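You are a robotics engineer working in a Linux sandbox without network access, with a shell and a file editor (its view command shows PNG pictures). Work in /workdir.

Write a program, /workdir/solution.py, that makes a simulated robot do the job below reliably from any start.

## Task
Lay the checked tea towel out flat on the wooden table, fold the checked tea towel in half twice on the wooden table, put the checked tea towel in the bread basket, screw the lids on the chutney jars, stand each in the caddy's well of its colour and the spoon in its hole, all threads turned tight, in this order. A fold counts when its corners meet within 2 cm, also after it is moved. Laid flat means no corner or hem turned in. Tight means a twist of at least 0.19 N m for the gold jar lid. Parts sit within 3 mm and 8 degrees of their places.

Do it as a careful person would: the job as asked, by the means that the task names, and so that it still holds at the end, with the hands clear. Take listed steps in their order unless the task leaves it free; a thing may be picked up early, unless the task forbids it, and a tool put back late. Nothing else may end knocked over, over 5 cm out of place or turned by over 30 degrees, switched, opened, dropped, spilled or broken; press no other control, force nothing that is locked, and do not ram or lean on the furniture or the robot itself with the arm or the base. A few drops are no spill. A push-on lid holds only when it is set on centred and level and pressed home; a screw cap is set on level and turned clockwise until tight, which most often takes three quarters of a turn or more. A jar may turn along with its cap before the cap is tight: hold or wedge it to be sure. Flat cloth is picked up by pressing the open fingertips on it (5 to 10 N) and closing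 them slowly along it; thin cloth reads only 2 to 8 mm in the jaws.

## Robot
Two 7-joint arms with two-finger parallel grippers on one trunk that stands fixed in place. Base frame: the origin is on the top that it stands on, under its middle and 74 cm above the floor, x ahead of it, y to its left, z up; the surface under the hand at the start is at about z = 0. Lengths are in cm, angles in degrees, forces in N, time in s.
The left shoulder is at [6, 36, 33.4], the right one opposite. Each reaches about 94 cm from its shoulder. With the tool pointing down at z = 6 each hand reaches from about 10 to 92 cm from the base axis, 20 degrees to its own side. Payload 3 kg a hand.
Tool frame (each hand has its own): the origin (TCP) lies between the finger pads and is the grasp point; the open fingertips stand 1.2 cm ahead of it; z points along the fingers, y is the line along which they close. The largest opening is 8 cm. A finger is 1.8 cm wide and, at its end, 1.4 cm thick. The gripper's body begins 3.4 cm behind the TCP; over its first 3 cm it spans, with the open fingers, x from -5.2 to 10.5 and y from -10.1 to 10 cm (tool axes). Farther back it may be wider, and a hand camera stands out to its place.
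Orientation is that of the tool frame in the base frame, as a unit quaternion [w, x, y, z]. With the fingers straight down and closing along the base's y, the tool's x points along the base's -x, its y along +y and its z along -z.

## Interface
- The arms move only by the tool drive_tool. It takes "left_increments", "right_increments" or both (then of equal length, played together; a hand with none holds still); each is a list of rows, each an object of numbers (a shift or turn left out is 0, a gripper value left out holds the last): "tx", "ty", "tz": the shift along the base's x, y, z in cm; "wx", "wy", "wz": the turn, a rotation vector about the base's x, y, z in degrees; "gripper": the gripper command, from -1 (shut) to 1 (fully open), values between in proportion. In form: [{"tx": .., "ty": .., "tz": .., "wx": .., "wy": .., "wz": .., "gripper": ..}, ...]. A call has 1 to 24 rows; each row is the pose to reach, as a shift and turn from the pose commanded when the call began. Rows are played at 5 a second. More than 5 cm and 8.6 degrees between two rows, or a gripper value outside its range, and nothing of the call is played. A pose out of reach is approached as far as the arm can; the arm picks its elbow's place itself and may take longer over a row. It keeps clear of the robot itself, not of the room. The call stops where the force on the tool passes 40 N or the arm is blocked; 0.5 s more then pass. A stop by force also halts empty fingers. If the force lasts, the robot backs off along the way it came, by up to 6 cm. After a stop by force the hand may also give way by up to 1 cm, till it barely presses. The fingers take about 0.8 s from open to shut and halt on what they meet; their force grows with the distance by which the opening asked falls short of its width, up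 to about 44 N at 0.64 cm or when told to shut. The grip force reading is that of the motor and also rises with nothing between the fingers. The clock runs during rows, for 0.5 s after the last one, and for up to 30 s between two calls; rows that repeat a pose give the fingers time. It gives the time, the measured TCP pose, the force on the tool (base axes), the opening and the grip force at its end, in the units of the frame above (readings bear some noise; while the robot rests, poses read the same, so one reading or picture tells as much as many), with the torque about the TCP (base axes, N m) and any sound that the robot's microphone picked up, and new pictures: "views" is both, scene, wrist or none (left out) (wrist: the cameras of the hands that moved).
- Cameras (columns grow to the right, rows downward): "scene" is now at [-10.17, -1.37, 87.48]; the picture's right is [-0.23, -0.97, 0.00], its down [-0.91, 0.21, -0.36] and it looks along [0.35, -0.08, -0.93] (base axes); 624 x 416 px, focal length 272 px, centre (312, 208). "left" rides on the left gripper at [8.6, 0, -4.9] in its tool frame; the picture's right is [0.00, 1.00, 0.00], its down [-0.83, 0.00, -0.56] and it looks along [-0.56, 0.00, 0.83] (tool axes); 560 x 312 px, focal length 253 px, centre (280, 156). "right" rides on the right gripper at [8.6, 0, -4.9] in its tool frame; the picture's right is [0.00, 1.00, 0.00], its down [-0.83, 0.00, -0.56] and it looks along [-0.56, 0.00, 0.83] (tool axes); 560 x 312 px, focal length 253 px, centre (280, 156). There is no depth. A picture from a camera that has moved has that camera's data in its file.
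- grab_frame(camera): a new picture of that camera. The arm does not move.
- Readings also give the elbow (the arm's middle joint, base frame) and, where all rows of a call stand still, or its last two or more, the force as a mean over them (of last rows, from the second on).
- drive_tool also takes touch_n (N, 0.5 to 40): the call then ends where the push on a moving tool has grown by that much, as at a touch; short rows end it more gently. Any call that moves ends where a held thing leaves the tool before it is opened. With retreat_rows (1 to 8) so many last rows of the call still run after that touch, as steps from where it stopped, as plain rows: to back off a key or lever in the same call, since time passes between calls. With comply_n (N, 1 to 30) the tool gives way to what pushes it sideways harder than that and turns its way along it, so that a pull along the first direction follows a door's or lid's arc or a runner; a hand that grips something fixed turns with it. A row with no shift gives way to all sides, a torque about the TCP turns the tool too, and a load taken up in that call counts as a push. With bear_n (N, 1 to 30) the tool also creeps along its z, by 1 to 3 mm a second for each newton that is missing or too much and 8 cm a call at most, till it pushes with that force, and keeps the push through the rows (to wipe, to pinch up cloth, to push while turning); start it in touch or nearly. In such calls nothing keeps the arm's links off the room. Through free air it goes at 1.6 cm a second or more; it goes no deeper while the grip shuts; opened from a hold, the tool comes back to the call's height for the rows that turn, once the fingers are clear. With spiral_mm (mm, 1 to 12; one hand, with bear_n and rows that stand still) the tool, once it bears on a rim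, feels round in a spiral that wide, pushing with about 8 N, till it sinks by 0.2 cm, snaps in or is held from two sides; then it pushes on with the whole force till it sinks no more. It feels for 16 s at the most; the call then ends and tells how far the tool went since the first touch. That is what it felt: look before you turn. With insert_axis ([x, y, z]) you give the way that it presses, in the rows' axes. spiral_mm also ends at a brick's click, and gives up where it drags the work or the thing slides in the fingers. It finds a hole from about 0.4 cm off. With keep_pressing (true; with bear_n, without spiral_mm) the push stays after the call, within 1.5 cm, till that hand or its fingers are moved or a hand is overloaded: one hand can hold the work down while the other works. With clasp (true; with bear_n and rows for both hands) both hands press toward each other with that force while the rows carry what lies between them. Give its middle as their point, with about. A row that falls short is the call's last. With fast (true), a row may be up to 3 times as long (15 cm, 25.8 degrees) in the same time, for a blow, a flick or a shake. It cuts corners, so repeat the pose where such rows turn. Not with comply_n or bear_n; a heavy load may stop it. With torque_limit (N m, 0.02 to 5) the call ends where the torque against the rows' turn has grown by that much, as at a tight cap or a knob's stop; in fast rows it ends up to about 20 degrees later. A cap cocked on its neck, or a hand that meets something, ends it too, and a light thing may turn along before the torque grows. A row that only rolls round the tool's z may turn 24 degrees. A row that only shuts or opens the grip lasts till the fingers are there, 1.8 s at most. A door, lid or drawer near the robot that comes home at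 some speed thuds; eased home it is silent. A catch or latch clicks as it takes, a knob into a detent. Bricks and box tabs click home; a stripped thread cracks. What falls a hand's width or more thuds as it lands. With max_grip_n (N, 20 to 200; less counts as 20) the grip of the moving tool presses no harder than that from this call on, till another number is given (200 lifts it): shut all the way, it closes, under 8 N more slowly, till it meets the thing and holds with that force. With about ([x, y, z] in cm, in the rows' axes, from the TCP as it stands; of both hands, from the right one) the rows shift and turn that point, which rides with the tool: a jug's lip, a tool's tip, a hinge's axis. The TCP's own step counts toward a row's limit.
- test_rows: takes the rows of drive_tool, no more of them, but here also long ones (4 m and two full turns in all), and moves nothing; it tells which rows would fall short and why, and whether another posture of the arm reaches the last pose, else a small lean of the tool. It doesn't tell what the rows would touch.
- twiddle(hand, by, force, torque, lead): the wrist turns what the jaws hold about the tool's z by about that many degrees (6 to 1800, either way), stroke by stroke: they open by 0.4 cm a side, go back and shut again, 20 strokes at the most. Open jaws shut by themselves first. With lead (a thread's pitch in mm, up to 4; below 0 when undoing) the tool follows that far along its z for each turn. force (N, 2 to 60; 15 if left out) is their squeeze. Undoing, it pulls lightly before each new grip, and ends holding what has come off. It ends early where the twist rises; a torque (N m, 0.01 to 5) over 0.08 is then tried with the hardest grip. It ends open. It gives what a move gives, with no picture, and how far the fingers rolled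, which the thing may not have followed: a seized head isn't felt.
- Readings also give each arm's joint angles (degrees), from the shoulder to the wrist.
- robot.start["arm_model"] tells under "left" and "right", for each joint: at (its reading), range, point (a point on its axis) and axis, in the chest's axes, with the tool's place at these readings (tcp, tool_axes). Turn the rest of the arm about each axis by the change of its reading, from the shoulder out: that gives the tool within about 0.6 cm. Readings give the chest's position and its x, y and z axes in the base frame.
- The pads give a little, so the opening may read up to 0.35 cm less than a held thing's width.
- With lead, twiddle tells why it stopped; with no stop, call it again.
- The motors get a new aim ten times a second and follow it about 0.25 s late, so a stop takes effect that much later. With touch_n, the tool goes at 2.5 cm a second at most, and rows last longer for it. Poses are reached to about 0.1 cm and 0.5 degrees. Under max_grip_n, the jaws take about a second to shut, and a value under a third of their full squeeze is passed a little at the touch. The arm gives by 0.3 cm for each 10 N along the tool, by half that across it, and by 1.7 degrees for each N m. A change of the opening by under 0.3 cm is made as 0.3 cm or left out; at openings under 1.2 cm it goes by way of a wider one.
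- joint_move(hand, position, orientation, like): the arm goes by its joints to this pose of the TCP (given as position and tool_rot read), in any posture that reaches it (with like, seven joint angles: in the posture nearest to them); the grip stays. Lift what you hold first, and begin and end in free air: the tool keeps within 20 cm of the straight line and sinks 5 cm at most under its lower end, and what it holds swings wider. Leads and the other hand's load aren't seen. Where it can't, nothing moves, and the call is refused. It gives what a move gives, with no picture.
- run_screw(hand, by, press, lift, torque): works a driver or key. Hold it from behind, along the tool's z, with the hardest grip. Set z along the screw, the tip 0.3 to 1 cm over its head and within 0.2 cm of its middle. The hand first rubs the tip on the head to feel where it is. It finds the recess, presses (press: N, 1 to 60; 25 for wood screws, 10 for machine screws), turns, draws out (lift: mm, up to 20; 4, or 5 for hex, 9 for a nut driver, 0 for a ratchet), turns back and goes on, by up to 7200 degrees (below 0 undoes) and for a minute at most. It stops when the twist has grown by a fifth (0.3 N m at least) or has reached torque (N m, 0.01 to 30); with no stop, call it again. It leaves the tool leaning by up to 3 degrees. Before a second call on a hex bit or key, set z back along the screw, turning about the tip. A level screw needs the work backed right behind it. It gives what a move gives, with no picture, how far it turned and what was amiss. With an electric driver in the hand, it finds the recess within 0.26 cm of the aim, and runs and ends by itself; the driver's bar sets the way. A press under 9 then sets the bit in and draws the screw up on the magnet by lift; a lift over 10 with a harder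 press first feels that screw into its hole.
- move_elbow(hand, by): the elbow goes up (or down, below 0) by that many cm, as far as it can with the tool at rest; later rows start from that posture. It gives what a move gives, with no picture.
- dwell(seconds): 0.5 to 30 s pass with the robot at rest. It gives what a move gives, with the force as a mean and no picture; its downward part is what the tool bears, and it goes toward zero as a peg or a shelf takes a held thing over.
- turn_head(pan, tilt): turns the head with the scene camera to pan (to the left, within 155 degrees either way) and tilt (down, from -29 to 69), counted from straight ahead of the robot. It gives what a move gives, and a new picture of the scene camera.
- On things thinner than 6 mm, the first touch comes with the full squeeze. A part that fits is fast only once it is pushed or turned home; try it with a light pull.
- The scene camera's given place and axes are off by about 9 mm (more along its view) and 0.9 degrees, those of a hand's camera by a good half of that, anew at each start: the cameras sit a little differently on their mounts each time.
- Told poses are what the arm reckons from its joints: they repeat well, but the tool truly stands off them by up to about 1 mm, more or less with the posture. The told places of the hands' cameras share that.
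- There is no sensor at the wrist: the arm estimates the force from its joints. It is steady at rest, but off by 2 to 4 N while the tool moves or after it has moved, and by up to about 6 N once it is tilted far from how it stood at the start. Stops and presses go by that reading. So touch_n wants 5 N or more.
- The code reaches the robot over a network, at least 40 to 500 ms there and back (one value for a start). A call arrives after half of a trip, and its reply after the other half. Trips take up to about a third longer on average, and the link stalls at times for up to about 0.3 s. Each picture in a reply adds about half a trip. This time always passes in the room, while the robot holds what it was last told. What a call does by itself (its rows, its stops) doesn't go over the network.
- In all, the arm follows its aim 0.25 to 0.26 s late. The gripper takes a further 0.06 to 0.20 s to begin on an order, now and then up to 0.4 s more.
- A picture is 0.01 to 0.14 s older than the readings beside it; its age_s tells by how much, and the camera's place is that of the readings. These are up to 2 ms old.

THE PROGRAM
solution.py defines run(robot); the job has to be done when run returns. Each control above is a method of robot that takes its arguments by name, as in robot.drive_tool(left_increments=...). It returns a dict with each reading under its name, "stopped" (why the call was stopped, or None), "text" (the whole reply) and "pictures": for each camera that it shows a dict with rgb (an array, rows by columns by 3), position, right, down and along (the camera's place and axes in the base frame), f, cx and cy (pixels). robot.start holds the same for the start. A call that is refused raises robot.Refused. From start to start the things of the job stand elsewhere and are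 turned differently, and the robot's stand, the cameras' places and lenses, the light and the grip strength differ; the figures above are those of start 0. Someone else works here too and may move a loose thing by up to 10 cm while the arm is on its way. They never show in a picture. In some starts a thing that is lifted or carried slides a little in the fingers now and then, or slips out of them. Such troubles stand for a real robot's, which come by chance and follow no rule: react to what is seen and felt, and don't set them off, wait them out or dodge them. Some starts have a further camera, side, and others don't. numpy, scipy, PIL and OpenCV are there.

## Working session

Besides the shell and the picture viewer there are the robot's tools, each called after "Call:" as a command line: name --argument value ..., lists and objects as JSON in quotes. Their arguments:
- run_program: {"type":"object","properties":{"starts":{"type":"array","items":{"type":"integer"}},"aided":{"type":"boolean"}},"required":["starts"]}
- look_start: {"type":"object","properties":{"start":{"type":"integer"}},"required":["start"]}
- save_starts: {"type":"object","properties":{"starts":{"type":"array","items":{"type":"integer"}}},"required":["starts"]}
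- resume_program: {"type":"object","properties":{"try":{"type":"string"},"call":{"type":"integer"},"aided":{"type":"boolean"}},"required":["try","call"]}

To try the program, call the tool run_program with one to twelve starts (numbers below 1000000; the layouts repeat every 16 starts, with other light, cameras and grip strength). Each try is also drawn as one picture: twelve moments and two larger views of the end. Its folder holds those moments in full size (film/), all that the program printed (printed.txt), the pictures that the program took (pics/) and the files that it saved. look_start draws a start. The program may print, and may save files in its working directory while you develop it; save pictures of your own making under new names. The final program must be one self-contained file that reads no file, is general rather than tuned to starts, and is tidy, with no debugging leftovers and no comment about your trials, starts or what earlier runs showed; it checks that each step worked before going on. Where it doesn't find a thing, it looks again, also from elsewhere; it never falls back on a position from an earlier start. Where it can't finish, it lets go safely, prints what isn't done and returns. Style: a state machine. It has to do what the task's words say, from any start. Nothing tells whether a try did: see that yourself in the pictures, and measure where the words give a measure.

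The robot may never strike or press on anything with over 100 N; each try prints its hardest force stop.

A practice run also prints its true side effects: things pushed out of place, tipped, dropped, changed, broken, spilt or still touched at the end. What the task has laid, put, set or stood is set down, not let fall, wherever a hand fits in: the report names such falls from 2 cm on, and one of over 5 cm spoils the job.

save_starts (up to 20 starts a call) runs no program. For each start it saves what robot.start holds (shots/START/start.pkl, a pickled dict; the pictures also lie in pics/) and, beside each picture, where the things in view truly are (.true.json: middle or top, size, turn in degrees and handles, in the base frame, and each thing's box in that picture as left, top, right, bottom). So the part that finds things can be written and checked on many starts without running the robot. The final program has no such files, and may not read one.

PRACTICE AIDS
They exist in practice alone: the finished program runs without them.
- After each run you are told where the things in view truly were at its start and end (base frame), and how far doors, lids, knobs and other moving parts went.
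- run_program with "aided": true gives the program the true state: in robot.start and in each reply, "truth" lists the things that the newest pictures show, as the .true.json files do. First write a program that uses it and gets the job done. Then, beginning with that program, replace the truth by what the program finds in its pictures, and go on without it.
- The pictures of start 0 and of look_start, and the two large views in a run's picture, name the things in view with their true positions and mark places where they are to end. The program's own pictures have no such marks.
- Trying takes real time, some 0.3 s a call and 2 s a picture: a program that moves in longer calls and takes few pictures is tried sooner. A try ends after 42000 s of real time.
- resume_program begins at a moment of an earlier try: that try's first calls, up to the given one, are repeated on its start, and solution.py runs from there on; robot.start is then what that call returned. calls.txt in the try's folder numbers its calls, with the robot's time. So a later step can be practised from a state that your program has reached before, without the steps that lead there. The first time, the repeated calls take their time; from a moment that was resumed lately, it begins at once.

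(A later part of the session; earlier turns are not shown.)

View /tmp/m.png

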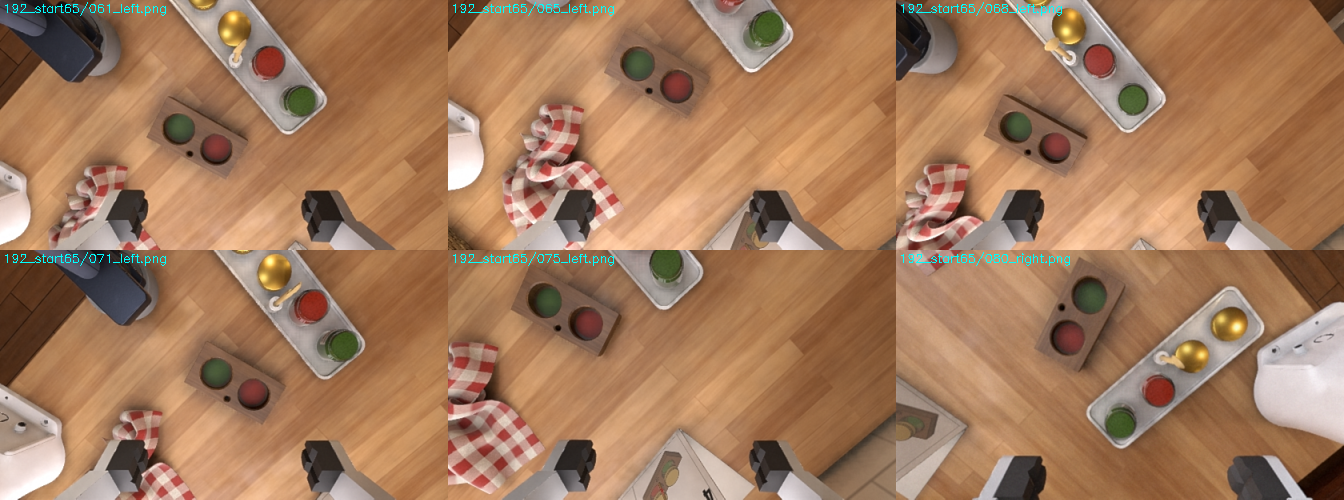

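```bash
cd /workdir && wc -l src/* && cat src/h_jars.py
```

```text
   192 src/a_base.py
    97 src/b_view.py
   304 src/c_parts.py
   194 src/d_towel.py
    36 src/e_basket.py
   206 src/f_robot.py
   596 src/g_towel.py
   595 src/h_jars.py
    33 src/z_main.py
  2253 total


# ---------------------------------------------------------------- the jars and the spoon

BENCH = vec(22, 10)  # about the middle between the tray and the caddy
LOOKOUTS = [(BENCH + shift, 36) for shift in ((0, 0), (6, -9), (7, 7), (-4, -5), (18, 0))]  # place and height of the camera
FAR_LOOKOUTS = [(vec(*xy), 36) for xy in ((44, 24), (58, 14), (38, -12), (28, 28), (36, -28))]
FREE_SPOTS = [vec(42, 5), vec(45, 15), vec(39, -8)]  # where a fallen lid or jar is set down
LID_OPENING = 6.5
THREAD_DEPTH = 0.23  # a lid sinks at least this far as it runs down its thread
SPOON_GRIP_HEIGHT, SPOON_LEAN = 8.3, -40.0
SPOON_WAITS = pose((55, 37), 11, 35, SPOON_LEAN)
OPEN, CAPPED, TIGHT, STOOD = "open", "capped", "tight", "stood"


class JarWork:
    """States for the jars and the spoon. Each one returns the state that follows.

    The spoon stands too close to the jars for a hand to work on them, so the left hand takes it
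    first and holds it aside while the right hand closes the jars and stands them in the caddy.
    """

    def __init__(self, worker):
        self.worker = worker
        self.caddy = None
        self.jars = dict.fromkeys(COLOURS, BENCH)  # the middles of the jars that are known to stand
        self.stage = dict.fromkeys(COLOURS, OPEN)
        self.lids = []  # (middle, level of the top) of the loose lids that are known to lie flat
        self.lid_faces = UP  # which way the top of a stray lid is thought to face
        self.loose_height = {}  # colour: the hand's height while it bore on the lid before the first turn
        self.holder = None
        self.spoon_tip = None  # where the held spoon's tip is from the TCP, ahead and to the left
        self.spoon_grasp = None  # the pose at which the left hand took the spoon
        self.spoon_turn = 0.0  # how far that was turned from square to its bowl
        self.spoon_lean = SPOON_LEAN  # the hand's lean that holds the spoon upright
        self.spoon_stood = False
        self.spoon_slant = np.zeros(2)  # how far its bowl then is from over the hole
        self.colour = COLOURS[0]  # the jar that is being worked on
        self.taken_at = None  # the pose at which the right hand took what it holds

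    def undone(self):
        steps = [f"screwing the lid on the {c} jar" for c in COLOURS if self.stage[c] in (OPEN, CAPPED)]
        steps += [f"standing the {c} jar in its well" for c in COLOURS if self.stage[c] != STOOD]
        return steps + ([] if self.spoon_stood and not self.spoon_leans() else ["standing the spoon upright in its hole"])

    # ---- looking

    def search_all(self, hand, finders, lookouts=LOOKOUTS):
        """Looks down from one place after another until each finder has seen what it is after; returns what they saw."""
        found = [None] * len(finders)
        for xy, height in lookouts:
            with contextlib.suppress(Setback):
                view = self.worker.look_down(hand, xy, height, -26.0)
                found = [find(view) if seen is None else seen for find, seen in zip(finders, found)]
            if all(seen is not None for seen in found):
                break
        return found

    def search(self, hand, find, what, lookouts=LOOKOUTS):
        found, = self.search_all(hand, [find], lookouts)
        if found is None:
            raise Setback(f"{what} is not to be seen")
        return found

    def calibrate_cameras(self):
        """Learns how each hand's camera sits, from views of the caddy at several turns and heights."""
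        worker = self.worker
        worker.move(left=[pose((45, 10), 32, -20), PARKED["left"]], right=PARKED["right"])
        for hand, side in (("right", 1), ("left", -1)):
            worker.lenses[hand].mount = np.zeros(6)
            self.caddy = Caddy(*self.search(hand, lambda view: find_empty_wells(view, BENCH, 25), "the caddy"))
            sightings = []
            for yaw, ahead, height, lean in ((140, 0, 23, -22), (105, 5, 34, -30), (90, -3, 23, -24),
                                             (40, -9, 24, -12), (10, 4, 34, -32), (-25, 0, 23, -30)):
                goal = view_pose(self.caddy.centre + ahead * toward(side * yaw), height, side * yaw, lean)
                path = worker.route(hand, goal, 16.0)
                if path is not None:
                    worker.move(**{hand: path})
                    view = worker.view(hand)
                    wells = find_empty_wells(view, self.caddy.centre, 12)
                    sightings += [] if wells is None else [(view, np.array(wells))]
            if len(sightings) < 3 or calibrate(worker.lenses[hand], sightings) > 0.25:
                raise Setback(f"the {hand} camera's views of the caddy don't agree")
            worker.park(hand)

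    def take_stock(self, hand):
        """Notes where the caddy and the jars are, and forgets lids that are no longer where they were."""
        finders = [partial(self.jar_in, colour=c, reach=30 if self.stage[c] == OPEN else 1.5) for c in self.jars]
        finders += [partial(find_lid, near=xy, top=top, reach=1.5) for xy, top in self.lids]
        caddy, *places = self.search_all(hand, [self.caddy_in] + finders)
        self.lids = [(xy, top) for xy, (_, top) in zip(places[len(self.jars):], self.lids) if xy is not None]
        for colour, xy in list(zip(self.jars, places)):
            if xy is not None:
                self.jars[colour] = xy
            elif self.stage[colour] == CAPPED:
                self.stage[colour] = OPEN
            elif self.stage[colour] != OPEN:
                del self.jars[colour]
            if self.stage[colour] in (TIGHT, STOOD):
                self.stage[colour] = STOOD if xy is not None and norm(xy - self.caddy.wells[colour]) < 1.0 else TIGHT
        if not self.misses_lid() and any(seen is None for seen in [caddy] + places):
            raise Setback("a jar or the caddy is not to be seen")

    def known_lids(self):
        return self.lids + [(xy, TRAY_FLOOR + CLOSED_JAR_HEIGHT) for c, xy in self.jars.items() if self.stage[c] != OPEN]

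    def misses_lid(self):
        return len(self.known_lids()) < len(COLOURS)

    def caddy_in(self, view):
        """Notes and returns the caddy, from its empty wells and from the lids of the jars in it; None if it isn't seen."""
        options = [[], []]
        for places, (colour, near) in zip(options, self.caddy.wells.items()):
            if self.stage[colour] != STOOD:
                places += [find_well(view, xy) for xy in find_discs(view, colour, WELL_FLOOR, 2.1, near, 14)]
            if self.stage[colour] in (TIGHT, STOOD):
                places += find_lids(view, near, WELL_FLOOR + CLOSED_JAR_HEIGHT, 14)
        caddies = [Caddy(green, red) for green, red in itertools.product(*options)
                   if green is not None and red is not None and abs(norm(red - green) - 2 * WELL_OFFSET) < 0.5]
        caddies = [caddy for caddy in caddies if caddy.along @ self.caddy.along > 0.5]
        if not caddies:
            return None
        self.caddy = min(caddies, key=lambda caddy: norm(caddy.centre - self.caddy.centre))
        return self.caddy

    def find_caddy(self, hand):
        self.search(hand, self.caddy_in, "the caddy", [(self.caddy.centre, 24)] + LOOKOUTS)

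    def jar_in(self, view, colour, reach=2.0):
        if self.stage[colour] == OPEN:
            return find_open_jar(view, colour, self.jars[colour], reach, self.caddy)
        return find_lid(view, self.jars[colour], TRAY_FLOOR + CLOSED_JAR_HEIGHT, reach)

    def find_jar(self):
        """Measures where the jar that is being worked on stands, from straight above it."""
        jar = self.jar_in(self.worker.look_down("right", self.jars[self.colour], 21, over=11), self.colour)
        if jar is None:
            raise Setback(f"the {self.colour} jar is no longer where it was")
        self.jars[self.colour] = jar
        return jar

    def look_at_stray(self):
        """The middle of a lid that has gone astray, the way its top faces, and the colour of its jar if it is on one."""
        worker, known, views = self.worker, self.known_lids(), []
        spot = self.search("right", partial(find_stray, known=known), "a lid", LOOKOUTS + FAR_LOOKOUTS)
        for ahead, left, lean in ((2, 11, -26), (10, 0, -40), (2, -11, -26), (-9, 0, 0)):
            with contextlib.suppress(OutOfReach):
                worker.travel("right", [view_pose(spot + ahead * toward(yaw) + left * toward(yaw + 90), 25, yaw, lean)
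                                        for yaw in (70, 35, 105, 0)], over=15, opening=8.0)
                views.append(worker.view("right"))
        found = measure_stray(views, known)
        if found is None:
            raise Setback("the stray lid cannot be made out")
        middle, axis = found
        axes = [axis * np.sign(axis[2])] if abs(axis[2]) > 0.4 else [axis, -axis]
        lost = [colour for colour in COLOURS if colour not in self.jars]
        if not lost or middle[2] < LID_RADIUS - 0.7:
            return middle, max(axes, key=lambda axis: axis @ self.lid_faces), None
        return middle, *max(itertools.product(axes, lost), key=lambda choice: chutney_under(views, middle, *choice))

    def posts(self, but=vec(np.inf, 0)):
        """What stands on the table, as upright posts, leaving out the thing at `but`."""
        posts = [(*xy, LID_RADIUS, 6.3) for xy in self.jars.values()] + [(*xy, LID_RADIUS, z) for xy, z in self.lids]
        posts = [post for post in posts if norm(post[:2] - but) > 1.5]
        if norm(self.holder - but) > 1.5:
            posts.append((*self.holder, 1.2, HOLDER_TOP))
        if norm(self.caddy.centre - but) > 6.5:
            posts += [(*(self.caddy.centre + d * self.caddy.along), 4.4, CADDY_TOP) for d in (-4, 0, 4)]
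        return posts

    def holds_spoon(self):
        return self.spoon_tip is not None and self.worker.holds("left", 0.4, 1.2)

    def spoon_leans(self):
        return norm(self.spoon_slant) > 0.33

    # ---- states

    def get_ready(self):
        def both_lids(view):
            lids = [(xy, TRAY_FLOOR + LID_HEIGHT) for xy in find_lids(view, BENCH, TRAY_FLOOR + LID_HEIGHT, 30)]
            return lids if len(lids) == len(COLOURS) else None

        self.calibrate_cameras()
        self.lids = self.search("left", both_lids, "a lid")
        self.take_stock("left")
        self.worker.posts = [(*xy, *size) for xy in self.jars.values() for size in ((5.0, 2.7), (2.7, 5.7))]

    def choose_step(self):
        if self.spoon_stood:
            return self.check_result
        if not self.holds_spoon():
            return self.take_spoon if self.spoon_grasp is None else self.pick_up_spoon
        if all(stage == STOOD for stage in self.stage.values()):
            return self.stand_spoon
        self.worker.raise_elbows(*HANDS)
        if not self.misses_lid():
            self.take_stock("right")
        if self.misses_lid():
            return self.set_upright
        for stage, state, order in ((CAPPED, self.screw_lid, COLOURS), (OPEN, self.cap_jar, COLOURS),
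                                    (TIGHT, self.stand_jar, COLOURS[::-1])):
            for self.colour in order:
                if self.stage[self.colour] == stage:
                    return state
        return self.choose_step

    def take_spoon(self):
        worker = self.worker
        worker.park("right")
        self.take_stock("left")
        self.holder = self.search("left", lambda view: find_spoon(view, BENCH, 22, self.caddy), "the spoon")
        square = nearest_turn(heading(self.jars["green"] - self.jars["red"]) - 90, -90, 180)
        yaws = sorted(range(-130, -45, 3), key=lambda yaw: abs(yaw - square) / 100 - min(1.0, clearance(
            pose(self.holder, SPOON_GRIP_HEIGHT, yaw, SPOON_LEAN), 3, self.posts(self.holder))))
        looks = [view_pose(self.holder + 6.5 * toward(yaw), 26, yaw, SPOON_LEAN) for yaw in yaws]
        yaw = worker.travel("left", looks, SPOON_TOP + 4, opening=3.0)[3]
        foot = find_spoon(worker.view("left"), self.holder, 2.5, self.caddy)
        if foot is None:
            raise Setback("the spoon is no longer where it was")

        grasp = self.reach_for_spoon(pose(foot, SPOON_GRIP_HEIGHT, yaw, SPOON_LEAN))
        self.holder, self.spoon_tip, self.spoon_turn, self.spoon_lean = foot, np.zeros(2), yaw - square, SPOON_LEAN
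        worker.move(left=shifted(grasp, z=3), step=1.0)
        worker.move(left=[shifted(grasp, z=7), view_pose(foot, grasp[2] + 16.3, yaw, SPOON_LEAN)], step=2.5)
        socket = find_hole(worker.view("left"), foot, HOLDER_TOP)
        offset = (foot if socket is None else socket) - grasp[:2]
        self.spoon_tip = vec(offset @ toward(yaw), offset @ toward(yaw + 90))
        worker.move(left=[pose((40, 22), 16, yaw, SPOON_LEAN), SPOON_WAITS], step=3.0)
        return self.choose_step

    def reach_for_spoon(self, grasp):
        """Takes the standing spoon by its stem; returns the hand's pose."""
        worker, before = self.worker, backed_off(grasp, 5)
        worker.move(left=[at_height(before, SPOON_TOP + 4), before], opening=3.0)
        if not worker.move(left=grasp, step=1.5, touch_n=8):
            worker.move(left=before)
            raise Setback("something is in the way to the spoon")
        return self.close_on_spoon()

    def close_on_spoon(self):
        worker = self.worker
        worker.grip("left", 0, max_grip_n=30)
        if not worker.holds("left", 0.4, 1.2):
            self.let_go_of_spoon()
            raise Setback("the fingers missed the spoon")
        self.spoon_grasp = worker.pose("left")
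        return self.spoon_grasp

    def let_go_of_spoon(self):
        self.spoon_tip = None
        for opening in (1.2, 3.0):
            self.worker.grip("left", opening)
        away = backed_off(self.worker.pose("left"), 4.5)
        self.worker.move(left=[away, at_height(away, SPOON_TOP + 4)], step=2.0)

    def pick_up_spoon(self):
        """Takes the fallen spoon aslant, so that the wrist can turn it upright. Without room for that, it is moved first."""
        worker, self.spoon_tip = self.worker, None
        worker.park("right")
        worker.move(left=at_height(worker.pose("left"), 20), opening=3.0)
        try:
            tip, bowl = self.search("left", find_fallen_spoon, "the spoon", [(vec(55, 32), 36), (vec(40, 22), 34)] + LOOKOUTS)
        except Setback:
            return self.check_result if set(self.stage.values()) == {STOOD} else self.take_spoon
        middle, across = (tip + bowl)[:2] / 2, left_of(unit(bowl - tip))
        ends = measure_spoon([worker.look_down("left", middle + side * across, 24, over=12) for side in (-4.5, 4.5)])
        if ends is None:
            raise Setback("the spoon is no longer where it was")
        above = worker.travel("left", [shifted(p, z=1.5) for p in self.spoon_grasps(*ends)], over=12, opening=2.4, step=3.0)
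< truncated lines 282-336 >
...(self, z):
        self.worker.grip("right", LID_OPENING + 0.3)
        self.taken_at = None
        self.worker.lift("right", z)

    def cap_jar(self):
        worker = self.worker
        self.lids.sort(key=lambda found: norm(found[0] - self.jars[self.colour]))
        lid, top = self.lids[0]
        self.take_lid(lid, top)
        del self.lids[0]
        worker.lift("right", top + 8, step=2.0)
        lean, rest = self.taken_at[4], self.taken_at[2] - top + TRAY_FLOOR + JAR_HEIGHT + 0.7
        jar = self.find_jar()
        worker.travel("right", [pose(jar, rest + 1.8, yaw, lean) for yaw in (90, 50, 130)], over=10)
        if worker.feel_down("right", rest - 1.0, step=0.3) > rest + 0.2:  # it stands on the neck's rim
            worker.play({"right": [{"tz": 0.0}] * 2}, bear_n=10, spiral_mm=4, insert_axis=[0.0, 0.0, -1.0])
        if not rest - 0.9 < worker.pose("right")[2] < rest + 1.4:
            raise Setback("the lid did not come to rest on the jar")
        self.stage[self.colour] = CAPPED
        self.loose_height.pop(self.colour, None)
        self.let_go(11)
        return self.screw_lid

    def press_on_lid(self, jar):
        """Sets the open fingertips on the lid and bears on it; returns the hand's height."""
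        worker, lowest = self.worker, CLOSED_JAR_HEIGHT + FINGERTIP
        starts = [pose(jar, lowest + 2.4, mid_yaw("right", jar) + turn) for turn in (135, 100, 60)]
        worker.travel("right", starts, over=lowest + 2.4, opening=3.6)
        if not lowest - 0.4 < worker.feel_down("right", lowest - 0.5, step=0.4) < lowest + 1.9:
            raise Setback("the fingertips did not meet the lid")
        worker.play({"right": [{"tz": 0.0}] * 6}, bear_n=30)
        return worker.pose("right")[2]

    def turn_lid(self, jar, angle):
        """Turns the lid while the press keeps the jar from turning along, then eases off."""
        worker, sign = self.worker, math.copysign(1, angle)
        worker.play({"right": [{"wz": sign * 10.0 * i} for i in range(1, 5)]}, bear_n=30)
        drift, count = jar - worker.pose("right")[:2], math.ceil((abs(angle) - 40) / 13)
        rows = [{"wz": (angle - sign * 40) * i / count, "tx": drift[0] * min(1, i / 4), "ty": drift[1] * min(1, i / 4)}
                for i in range(1, count + 1)]
        worker.play({"right": rows}, bear_n=30)

    def ease_off(self):
        self.worker.play({"right": [{"tz": z} for z in (0.5, 1.0, 2.4)]})

    def screw_lid(self):
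        """Runs the lid down its thread, then turns on under a firm press till the jar slips on its base."""
        jar = self.find_jar()
        loose = self.loose_height.setdefault(self.colour, self.press_on_lid(jar))
        for stroke, angle in enumerate((-235, -235, -235, -235)):
            self.turn_lid(jar, angle)
            self.ease_off()
            if loose - self.press_on_lid(jar) > THREAD_DEPTH and stroke > 0:
                self.turn_lid(jar, -60)
                self.worker.play({"right": [{"tz": -0.2, "wz": -6.0 * i} for i in range(-1, 9) if i]})
                self.ease_off()
                self.stage[self.colour] = TIGHT if self.holds_spoon() else CAPPED  # a slipping spoon cuts a stroke short
                return self.choose_step
        self.ease_off()
        return self.reseat_lid

    def reseat_lid(self):
        """Undoes a lid that would not run down, lifts it off and sets it on anew."""
        worker, jar = self.worker, self.find_jar()
        for _ in range(3):
            worker.travel("right", pose(jar, 9.3, mid_yaw("right", jar) - 110), over=9.3, opening=3.6)
            worker.feel_down("right", CLOSED_JAR_HEIGHT + FINGERTIP - 0.5, step=0.4)
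            self.turn_lid(jar, 200)
            self.ease_off()
        self.lids.append((self.find_jar(), TRAY_FLOOR + JAR_HEIGHT + 0.7))
        self.stage[self.colour] = OPEN
        return self.cap_jar

    def stand_jar(self):
        worker = self.worker
        self.find_caddy("right")
        jar, well = self.find_jar(), self.caddy.wells[self.colour]
        posts, z = self.posts(jar), TRAY_FLOOR + CLOSED_JAR_HEIGHT - 1.0
        across = nearest_turn(self.caddy.yaw + 90, 160, 180)
        yaws = sorted(np.arange(across - 180, across + 41, 10), key=lambda yaw: abs(yaw - across) / 300 - min(
            0.8, clearance(pose(jar, z, yaw), LID_OPENING, posts)))
        worker.travel("right", [pose(jar, z + 4, yaw) for yaw in yaws], over=z + 4, opening=LID_OPENING)
        if worker.feel_down("right", z, step=1.0) > z + 0.4:
            raise Setback("the fingers did not get down beside the jar")
        self.close_on("jar")
        del self.jars[self.colour]

        seated = self.taken_at[2] - TRAY_FLOOR + WELL_FLOOR
        path = self.way_to_well(jar, well, seated + 3.3, across)
        worker.lift("right", path[0][2], step=1.5)
        worker.move(right=path, step=2.5)
        for force in (6, 9, 13, 17):
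            if worker.feel_down("right", seated - 0.7, step=0.35, force=force) < seated + 0.3:
                break
        if worker.pose("right")[2] > seated + 1.2:
            raise Setback("the jar did not slide into its well")
        worker.move(right=shifted(worker.pose("right"), z=0.1))
        self.let_go(12)
        view = worker.look_down("right", well, 21, over=12)
        if find_lid(view, well, WELL_FLOOR + CLOSED_JAR_HEIGHT, reach=1.0) is None:
            raise Setback("the jar does not stand in its well")
        self.jars[self.colour], self.stage[self.colour] = well, STOOD
        return self.choose_step

    def way_to_well(self, jar, well, z, across):
        """Poses that carry a jar low round the other jar, or else over it."""
        other, = self.jars.values()
        side = toward(self.caddy.yaw) * math.copysign(1, (jar - well) @ toward(self.caddy.yaw))
        for corners in ([well + 7 * side], [jar - 7 * side, well + 7 * side]):
            points = [jar] + corners + [well]
            line = np.concatenate([np.linspace(a, b, 20) for a, b in zip(points, points[1:])])
            if np.linalg.norm(line - other, axis=1).min() > 2 * LID_RADIUS + 1.0:
                break
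        else:
            points, z = [jar, well], z + 3.6
        return [pose(jar, z, self.taken_at[3])] + [pose(xy, z, across) for xy in points[1:]]

    def set_upright(self):
        """Finds a lid or a closed jar that has gone astray. Unless it is upright, it is turned toward that at a free spot."""
        worker = self.worker
        middle, axis, colour = self.look_at_stray()
        top, level = middle[2] + LID_HEIGHT / 2, axis[2] > math.cos(math.radians(6))
        if level and colour and top < WELL_FLOOR + CLOSED_JAR_HEIGHT + 0.5:
            self.jars[colour] = middle[:2]
            return self.choose_step
        if level and not colour:
            self.go_over_stray(middle, UP, LID_HEIGHT / 2, opening=0)
            hollow = worker.feel_down("right", top + FINGERTIP - 0.9, step=0.3) < top + FINGERTIP - 0.6
            worker.lift("right", top + 8)
            if not hollow:
                self.lids.append((middle[:2], top))
                return self.choose_step
            axis = -UP
        grasp, end = self.go_over_stray(middle, axis, (CLOSED_JAR_HEIGHT if colour else LID_HEIGHT) - LID_HEIGHT / 2)
        if worker.feel_down("right", grasp[2], step=0.4) > grasp[2] + 1.0:
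            raise Setback("the fingers did not get down beside the stray lid")
        self.close_on("stray lid")
        worker.lift("right", 13, step=2.0)
        ends = [pose(spot, end[2], yaw, end[4]) for spot in FREE_SPOTS for yaw in (75, 50, 100)]
        worker.travel("right", [shifted(p, z=1.5) for p in ends if clearance(p, 8.0, self.posts()) > 1], over=13, step=3.0)
        worker.feel_down("right", end[2] - 1.2, step=0.25)
        worker.move(right=shifted(worker.pose("right"), z=0.1))
        self.lid_faces = (rotation(worker.pose("right")) * rotation(grasp).inv()).apply(axis)
        worker.grip("right", 5.9)
        self.let_go(13)
        return self.set_upright

    def go_over_stray(self, middle, axis, rest, opening=7.2):
        """Brings the right hand over the best grasp of a stray lid whose middle rests at this height when it is upright.

        Returns the grasp and the pose for setting it down: upright if the hand can lean that far, else on its side or as it is.
        """
        plans, posts = [], self.posts(middle[:2])
        floor = 0.1 if min(norm(middle[:2] - spot) for spot in FREE_SPOTS) < 4 else 1.4  # elsewhere the tray may be below
        for yaw, lean in itertools.product(mid_yaw("right", middle) + np.arange(-130, 131, 10), range(-62, 37, 2)):
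            askew = abs(axis[:2] @ toward(yaw + 90))
            tilt = math.degrees(math.atan2(axis[:2] @ toward(yaw), axis[2]))
            lowest = middle[2] - LID_RADIUS * norm(axis[:2]) - LID_HEIGHT / 2 * abs(axis[2])
            grasp = pose(middle, 0, yaw, lean)
            grasp[2] = max(middle[2], lowest + contact_height(grasp, 0) * (rest < 1))
            if askew > 0.3 or room_below(grasp) < floor or room_at_back(grasp) < 0.3:
                continue
            cramped = 0.7 - min(0.7, clearance(grasp, 7.2, posts))
            for quarters, short in itertools.product(range(3), (0, 3, 6)):
                end = pose(middle, 0, yaw, lean + tilt - math.copysign(90 * quarters + short, tilt))
                end[2] = max(LID_RADIUS if quarters == 1 else rest, contact_height(end, 0))
                if abs(end[4]) < 63 and room_below(end) > 0.1:
                    plans.append((quarters + 2 * cramped + askew + short / 20 + (lean ** 2 + end[4] ** 2) / 2e4, grasp, end))
                    break
        for _, grasp, end in sorted(plans, key=lambda plan: plan[0])[:120:2]:
            path = self.worker.route("right", shifted(grasp, z=4.5), 14.0)
            if path is not None and self.worker.reaches("right", path + [grasp]):
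                self.worker.move(right=path, opening=opening, step=3.0)
                return grasp, end
        raise OutOfReach("the right hand cannot get at the stray lid")

    def yaw_at_hole(self):
        """Brings the left hand near the caddy; returns the yaw at which it holds the spoon there."""
        worker, hole = self.worker, self.caddy.hole
        worker.travel("left", pose((38, 20), 17, -90, SPOON_LEAN), over=17, step=3.0)
        for yaw in sorted(range(-150, -45, 3), key=lambda yaw: abs(yaw - self.caddy.yaw - self.spoon_turn)):
            if worker.reaches("left", [view_pose(hole, 25.5, yaw, SPOON_LEAN), pose(hole, SPOON_GRIP_HEIGHT, yaw, self.spoon_lean)]):
                return yaw
        raise Setback("the spoon's hole is out of reach")

    def stand_spoon(self):
        worker = self.worker
        worker.park("right")
        seated, yaw = SPOON_GRIP_HEIGHT - TRAY_FLOOR + WELL_FLOOR, self.yaw_at_hole()

        def hole_in(view):
            caddy = self.caddy_in(view, find_lids(view, BENCH, 30))
            self.caddy = caddy or self.caddy
            return caddy and (caddy.hole, find_hole(view, caddy.hole, CADDY_TOP - 0.1))

        for height in (34, 25.5):
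            beside = self.caddy.hole + 2.0 * toward(yaw + 90) * (self.spoon_lean > 0)  # where the spoon would hide it
            worker.travel("left", view_pose(beside, height, yaw, SPOON_LEAN), over=16, step=3.0)
            found = hole_in(worker.view("left"))
        if found is None:
            raise Setback("the caddy is not to be seen")
        self.lower_spoon(found[0] if found[1] is None else (found[0] + found[1]) / 2, yaw, seated, CADDY_TOP - WELL_FLOOR)
        self.spoon_stood = True
        return self.check_result

    def lower_spoon(self, hole, yaw, seated, depth):
        """Feels the spoon's tip into a hole of this depth, lets go and draws the hand away."""
        worker = self.worker
        aim = hole - self.spoon_tip[0] * toward(yaw) - self.spoon_tip[1] * toward(yaw + 90)
        worker.move(left=pose(aim, seated + 8, yaw, self.spoon_lean), step=2.5)
        highest = 0.0
        for shift in [np.zeros(2)] + [r * toward(yaw + a) for r in (0.3, 0.6) for a in (0, 180, 90, 270, 45, 225)]:
            worker.move(left=pose(aim + shift, max(highest, seated + depth + 0.8) + 0.7, yaw, self.spoon_lean), step=2.0)
            z = worker.feel_down("left", seated - 0.5, step=0.3)
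            highest = max(highest, z)
            if z < max(seated + 1.0, highest - 1.2):
                break
            worker.lift("left", z + 1.0)
        else:
            worker.lift("left", 17)
            raise Setback("the spoon did not find its hole")
        worker.move(left=pose(aim, z + 0.1, yaw, self.spoon_lean), step=0.3)
        self.let_go_of_spoon()

    def check_result(self):
        self.find_caddy("left")
        bowl = find_bowl(self.worker.look_down("left", self.caddy.hole, 28, over=17), self.caddy.hole)
        self.spoon_stood = bowl is not None
        if not self.spoon_stood:
            raise Setback("the spoon does not stand in its hole")
        self.spoon_slant = bowl - self.caddy.hole
        return self.straighten_spoon if self.spoon_leans() else None

    def straighten_spoon(self):
        """Takes the spoon where it leans in its hole, and tips it upright."""
        worker, hole, height = self.worker, self.caddy.hole, SPOON_GRIP_HEIGHT - TRAY_FLOOR
        yaw = self.yaw_at_hole()
        ahead = self.spoon_slant @ toward(yaw)
        self.reach_for_spoon(pose(hole + ahead * toward(yaw), WELL_FLOOR + height, yaw, SPOON_LEAN))
        worker.move(left=pose(hole, worker.pose("left")[2] + 0.05, yaw, SPOON_LEAN + math.degrees(ahead / height)), step=0.2)
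        self.let_go_of_spoon()
        return self.check_result

    def recover(self):
        """Puts back what the right hand still holds, and gets it clear."""
        worker = self.worker
        if self.taken_at is not None and worker.holds("right", 4.5, 5.7):
            worker.travel("right", shifted(self.taken_at, z=2.5), over=self.taken_at[2] + 7, step=2.5)
            worker.feel_down("right", self.taken_at[2] - 1.0, step=0.4)
        if worker.pose("right")[2] < 12:
            self.let_go(12)
        self.taken_at = None

    def put_spoon_back(self):
        """Frees the left hand if it still holds the spoon."""
        worker = self.worker
        if not worker.holds("left", 0.4, 1.2) or self.spoon_grasp is None:
            return
        worker.park("right")
        worker.travel("left", shifted(self.spoon_grasp, z=4), over=17, step=3.0)
        if self.spoon_grasp[2] > SPOON_GRIP_HEIGHT - 0.5:
            self.lower_spoon(self.holder, self.spoon_grasp[3], SPOON_GRIP_HEIGHT, HOLDER_TOP - TRAY_FLOOR)
        else:
            worker.feel_down("left", FINGERTIP, step=0.3)
            self.let_go_of_spoon()


def backed_off(p, distance):
    """The pose that lies this far back along the fingers."""
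    return np.r_[p[:3] - distance * rotation(p).apply([0, 0, 1]), p[3:]]
```

```bash
cd /workdir && cat src/a_base.py src/b_view.py src/z_main.py
```

```text
"""Folds the tea towel into the bread basket, closes the chutney jars and fills the caddy.

Lengths are in cm, angles in degrees and forces in N, all in the base frame. A pose is
[x, y, z, yaw, lean, roll]: with the last three at zero the fingers point down and close along y;
lean tips them toward the heading `yaw` (away from the hand camera), roll toward `yaw` + 90.
"""
import contextlib
import itertools
import math
from functools import partial

import cv2
import numpy as np
from scipy import ndimage
from scipy.optimize import least_squares, minimize
from scipy.spatial.transform import Rotation

HANDS = ("left", "right")
SHOULDER = {"left": np.array([6.0, 36.0]), "right": np.array([6.0, -36.0])}
MID_YAW = {"left": -45.0, "right": 45.0}  # middle of the wrist's range, counted from the arm's heading
YAW_RANGE = 135.0
MAX_ROWS = 24
ROW_KEYS = ("tx", "ty", "tz", "wx", "wy", "wz")


class Setback(Exception):
    """A step did not work as planned; the state machine looks again and repeats it."""


class OutOfReach(Setback):
    """A hand did not get to a pose."""


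# ---------------------------------------------------------------- geometry

def vec(*values):
    return np.array(values, float)


def norm(v):
    return float(np.linalg.norm(v))


def unit(v):
    return np.asarray(v, float) / max(norm(v), 1e-9)


def heading(v):
    return math.degrees(math.atan2(v[1], v[0]))


def toward(angle):
    return vec(math.cos(math.radians(angle)), math.sin(math.radians(angle)))


def left_of(v):
    return vec(-v[1], v[0])


def nearest_turn(angle, wanted, period=360.0):
    """The angle, changed by whole periods, that lies nearest to `wanted`."""
    return (angle - wanted + period / 2) % period - period / 2 + wanted


def pose(xy, z, yaw=0.0, lean=0.0, roll=0.0):
    return vec(xy[0], xy[1], z, yaw, lean, roll)


def shifted(p, xy=(0.0, 0.0), z=0.0, yaw=0.0):
    return p + pose(xy, z, yaw)


def at_height(p, z):
    return pose(p, z, *p[3:])


def rotation(p):
    return Rotation.from_euler("ZXY", [p[3], p[5], 180.0 - p[4]], degrees=True)


def mid_yaw(hand, xy):
    """The yaw at which the wrist stands in the middle of its range over this place."""
    return heading(np.asarray(xy[:2]) - SHOULDER[hand]) + MID_YAW[hand]


def gripper_value(opening):
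    return float(np.clip(opening / 4.0 - 1.0, -1.0, 1.0))


def rows_along(poses, opening=None):
    """The rows that lead from the first of these poses through the others."""
    rows, turn = [], np.zeros(3)
    for p in poses[1:]:
        short = (rotation(p) * rotation(poses[0]).inv()).as_rotvec(degrees=True)
        turn = min((short + 360 * k * unit(short) for k in (-1, 0, 1)), key=lambda t, last=turn: norm(t - last))
        rows.append(dict(zip(ROW_KEYS, map(float, np.r_[p[:3] - poses[0][:3], turn]))))
        if opening is not None:
            rows[-1]["gripper"] = gripper_value(opening)
    return rows


# ---------------------------------------------------------------- motion

class Arms:
    """Moves the hands through poses and keeps the newest readings."""

    def __init__(self, robot):
        self.robot = robot
        self.reading = robot.start

    def call(self, name, **arguments):
        try:
            reply = getattr(self.robot, name)(**arguments)
        except self.robot.Refused as refusal:
            raise Setback(f"{name} was refused: {refusal}") from refusal
        if "left_position" in reply:
            self.reading = reply
        return reply

    def rotation(self, hand):
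        w, x, y, z = self.reading[hand + "_tool_rot"]
        return Rotation.from_quat([x, y, z, w])

    def pose(self, hand):
        position = self.reading[hand + "_position"]
        yaw, roll, pitch = self.rotation(hand).as_euler("ZXY", degrees=True)
        return vec(*position, nearest_turn(yaw, mid_yaw(hand, position)), nearest_turn(180.0 - pitch, 0.0), roll)

    def width(self, hand):
        return self.reading[hand + "_width"]

    def force(self, hand):
        return np.array(self.reading[hand + "_ft_force"], float)

    def stopped_by(self, words):
        return words in (self.reading["stopped"] or "")

    def play(self, rows, **options):
        """Plays raw rows, given for each hand; tells whether all of them were played."""
        increments = {hand + "_increments": list(hand_rows) for hand, hand_rows in rows.items()}
        return not self.call("drive_tool", **increments, **options)["stopped"]

    def _steps(self, paths, step):
        """Cuts the hands' paths into equally many poses that are short enough for a row each."""
        steps = {hand: [self.pose(hand)] for hand in paths}
        for index in range(max(len(path) for path in paths.values())):
            goals = [path[min(index, len(path) - 1)] for path in paths.values()]
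            changes = [goal - steps[hand][-1] for hand, goal in zip(paths, goals)]
            count = math.ceil(max(max(norm(c[:3]) / step, np.abs(c[3:]).sum() / 8.3, 1e-3) for c in changes))
            for hand, change in zip(paths, changes):
                start = steps[hand][-1]
                steps[hand] += [start + change * i / count for i in range(1, count + 1)]
        return steps

    def move(self, step=4.5, opening=None, touch_n=None, max_grip_n=None, **paths):
        """Moves each named hand to a pose or through a list of poses.

        Returns True on arrival and False where `touch_n` ended the move; any other stop is a setback.
        """
        paths = {hand: np.atleast_2d(np.array(path, float)) for hand, path in paths.items()}
        options = {key: value for key, value in (("touch_n", touch_n), ("max_grip_n", max_grip_n)) if value}
        steps = self._steps(paths, step)
        for first in range(0, len(next(iter(steps.values()))) - 1, MAX_ROWS):
            chunk = {hand: poses[first:first + MAX_ROWS + 1] for hand, poses in steps.items()}
            if not self.play({hand: rows_along(poses, opening) for hand, poses in chunk.items()}, **options):
                if touch_n and self.stopped_by("as was asked"):
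                    return False
                raise Setback(self.reading["stopped"].split(";")[0])
            for hand, poses in chunk.items():
                now = self.pose(hand)
                if norm(now[:3] - poses[-1][:3]) > 1.5 or (rotation(now) * rotation(poses[-1]).inv()).magnitude() > 0.15:
                    raise OutOfReach(f"the {hand} hand fell short of {np.round(poses[-1], 1).tolist()}")
        return True

    def lift(self, hand, z, **options):
        """Raises the hand straight up to this height, if it is lower."""
        if self.pose(hand)[2] < z - 0.2:
            self.move(**{hand: at_height(self.pose(hand), z)}, **options)

    def grip(self, hands, opening, **options):
        hands = [hands] if isinstance(hands, str) else hands
        self.play({hand: [{"gripper": gripper_value(opening)}] * 2 for hand in hands}, **options)

    def reaches(self, hand, path):
        """Tells whether the hand can follow this path from where it is."""
        corners = [self.pose(hand)] + list(np.atleast_2d(np.array(path, float)))
        poses = corners[:1]
        for a, b in zip(corners, corners[1:]):
            count = math.ceil(max(np.abs(b - a)[3:].sum() / 60.0, 1e-3))
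            poses += [a + (b - a) * i / count for i in range(1, count + 1)]
        reply = self.robot.test_rows(**{hand + "_increments": rows_along(poses)})
        return hand + " hand would fall short" not in reply


# ---------------------------------------------------------------- pictures

CAMERA_MOUNT = vec(8.6, 0.0, -4.9)


def view_pose(xy, height, yaw, lean=-30.0):
    """The hand's pose that puts its camera at this height straight over xy."""
    p = pose(xy, height, yaw, lean)
    p[:3] -= rotation(p).apply(CAMERA_MOUNT)
    return p


class Lens:
    """What has been learnt about one camera: how it sits on its mount, and how it sees the table's colour."""

    def __init__(self):
        self.mount = np.zeros(6)
        self.wood = None


class View:
    """One picture with the place and axes of its camera."""

    def __init__(self, picture, lens):
        self.lens = lens
        self.rgb = np.asarray(picture["rgb"], np.float32)
        self.f, self.centre = picture["f"], vec(picture["cx"], picture["cy"]) - 0.5
        self.told_position = np.array(picture["position"], float)
        self.told_axes = Rotation.from_matrix(np.array([picture["right"], picture["down"], picture["along"]]).T)
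        if lens.wood is None:
            lens.wood = np.median(log_chroma(self.rgb).reshape(-1, 2), axis=0)

    @property
    def position(self):
        return self.told_position + self.told_axes.apply(self.lens.mount[:3])

    @property
    def axes(self):
        return (self.told_axes * Rotation.from_rotvec(self.lens.mount[3:], degrees=True)).as_matrix()

    def project(self, points):
        local = (points - self.position) @ self.axes
        return self.centre + self.f * local[..., :2] / np.maximum(local[..., 2:], 1e-3)

    def ground(self, pixels, z):
        """Where the rays of these pixels meet the level z."""
        slopes = (np.asarray(pixels, float) - self.centre) / self.f
        rays = np.concatenate([slopes, np.ones_like(slopes[..., :1])], axis=-1) @ self.axes.T
        return self.position[:2] + rays[..., :2] * (z - self.position[2]) / rays[..., 2:]

    def sample(self, xy, z):
        """The colours at a grid of places; NaN outside the picture."""
        pixels = self.project(with_height(xy, z)).astype(np.float32)
        return cv2.remap(self.rgb, np.clip(pixels, -9, 9999), None, cv2.INTER_LINEAR, borderValue=(np.nan,) * 3)

    def tint(self, rgb):
        """Redness and yellowness of colours, counted from the table's."""
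        chroma = log_chroma(rgb) - self.lens.wood
        return chroma[..., 0], chroma[..., 1]


def with_height(xy, z):
    xy = np.asarray(xy, float)
    return np.concatenate([xy, np.broadcast_to(np.asarray(z, float), xy.shape[:-1])[..., None]], axis=-1)


def log_chroma(rgb):
    logs = np.log(rgb + 6.0)
    return logs[..., :2] - logs[..., 1:]


class Grid:
    """A map of part of the table; rows run along y and columns along x."""

    def __init__(self, low, high, cell):
        self.low, self.cell = np.array(low, float), cell
        self.xy = np.stack(np.meshgrid(*(np.arange(a, b, cell) for a, b in zip(low, high))), axis=-1)

    def disc(self, radius):
        n = round(radius / self.cell)
        return (np.hypot(*np.mgrid[-n:n + 1, -n:n + 1]) <= radius / self.cell).astype(np.uint8)

    def mean_over(self, image, radius):
        disc = self.disc(radius).astype(np.float32)
        return cv2.filter2D(image.astype(np.float32), -1, disc / disc.sum(), borderType=cv2.BORDER_CONSTANT)

    def mean_where(self, image, valid, spread):
        """The mean of the valid cells round each cell; far from them, the mean of them all."""
        total, weight = (cv2.GaussianBlur(np.float32(part), (0, 0), spread / self.cell) for part in (image * valid, valid))
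        return (total + 1e-3 * total.sum() / max(weight.sum(), 1e-6)) / (weight + 1e-3)

    def at(self, image, xy):
        """The image's values at these places; zero off the map."""
        cells = (np.asarray(xy, float) - self.low) / self.cell
        return ndimage.map_coordinates(image.astype(np.float32), [cells[..., 1], cells[..., 0]], order=1)


# ---------------------------------------------------------------- the state machine

def work_through(work, state, restart, patience):
    """Runs states till one returns None. After a setback it recovers and goes on from `restart`."""
    for _ in range(patience):
        try:
            state = state()
        except Setback as setback:
            print(f"{state.__name__}: {setback}")
            with contextlib.suppress(Setback):
                work.recover()
            state = restart
        if state is None:
            return True
    return False


def run(robot):
    worker = Worker(robot)
    towel, jars = TowelWork(worker), JarWork(worker)
    for work, state, patience in ((jars, jars.get_ready, 4), (towel, towel.survey, 70), (jars, jars.choose_step, 40)):
        if not work_through(work, state, state, patience):
            for let_go in (work.recover, jars.put_spoon_back):
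                with contextlib.suppress(Setback):
                    let_go()
            break
    for hand in HANDS:
        with contextlib.suppress(Setback):
            worker.park(hand)
    undone = towel.undone() + jars.undone()
    print("Not done: " + "; ".join(undone) + "." if undone else "The job is done.")
```

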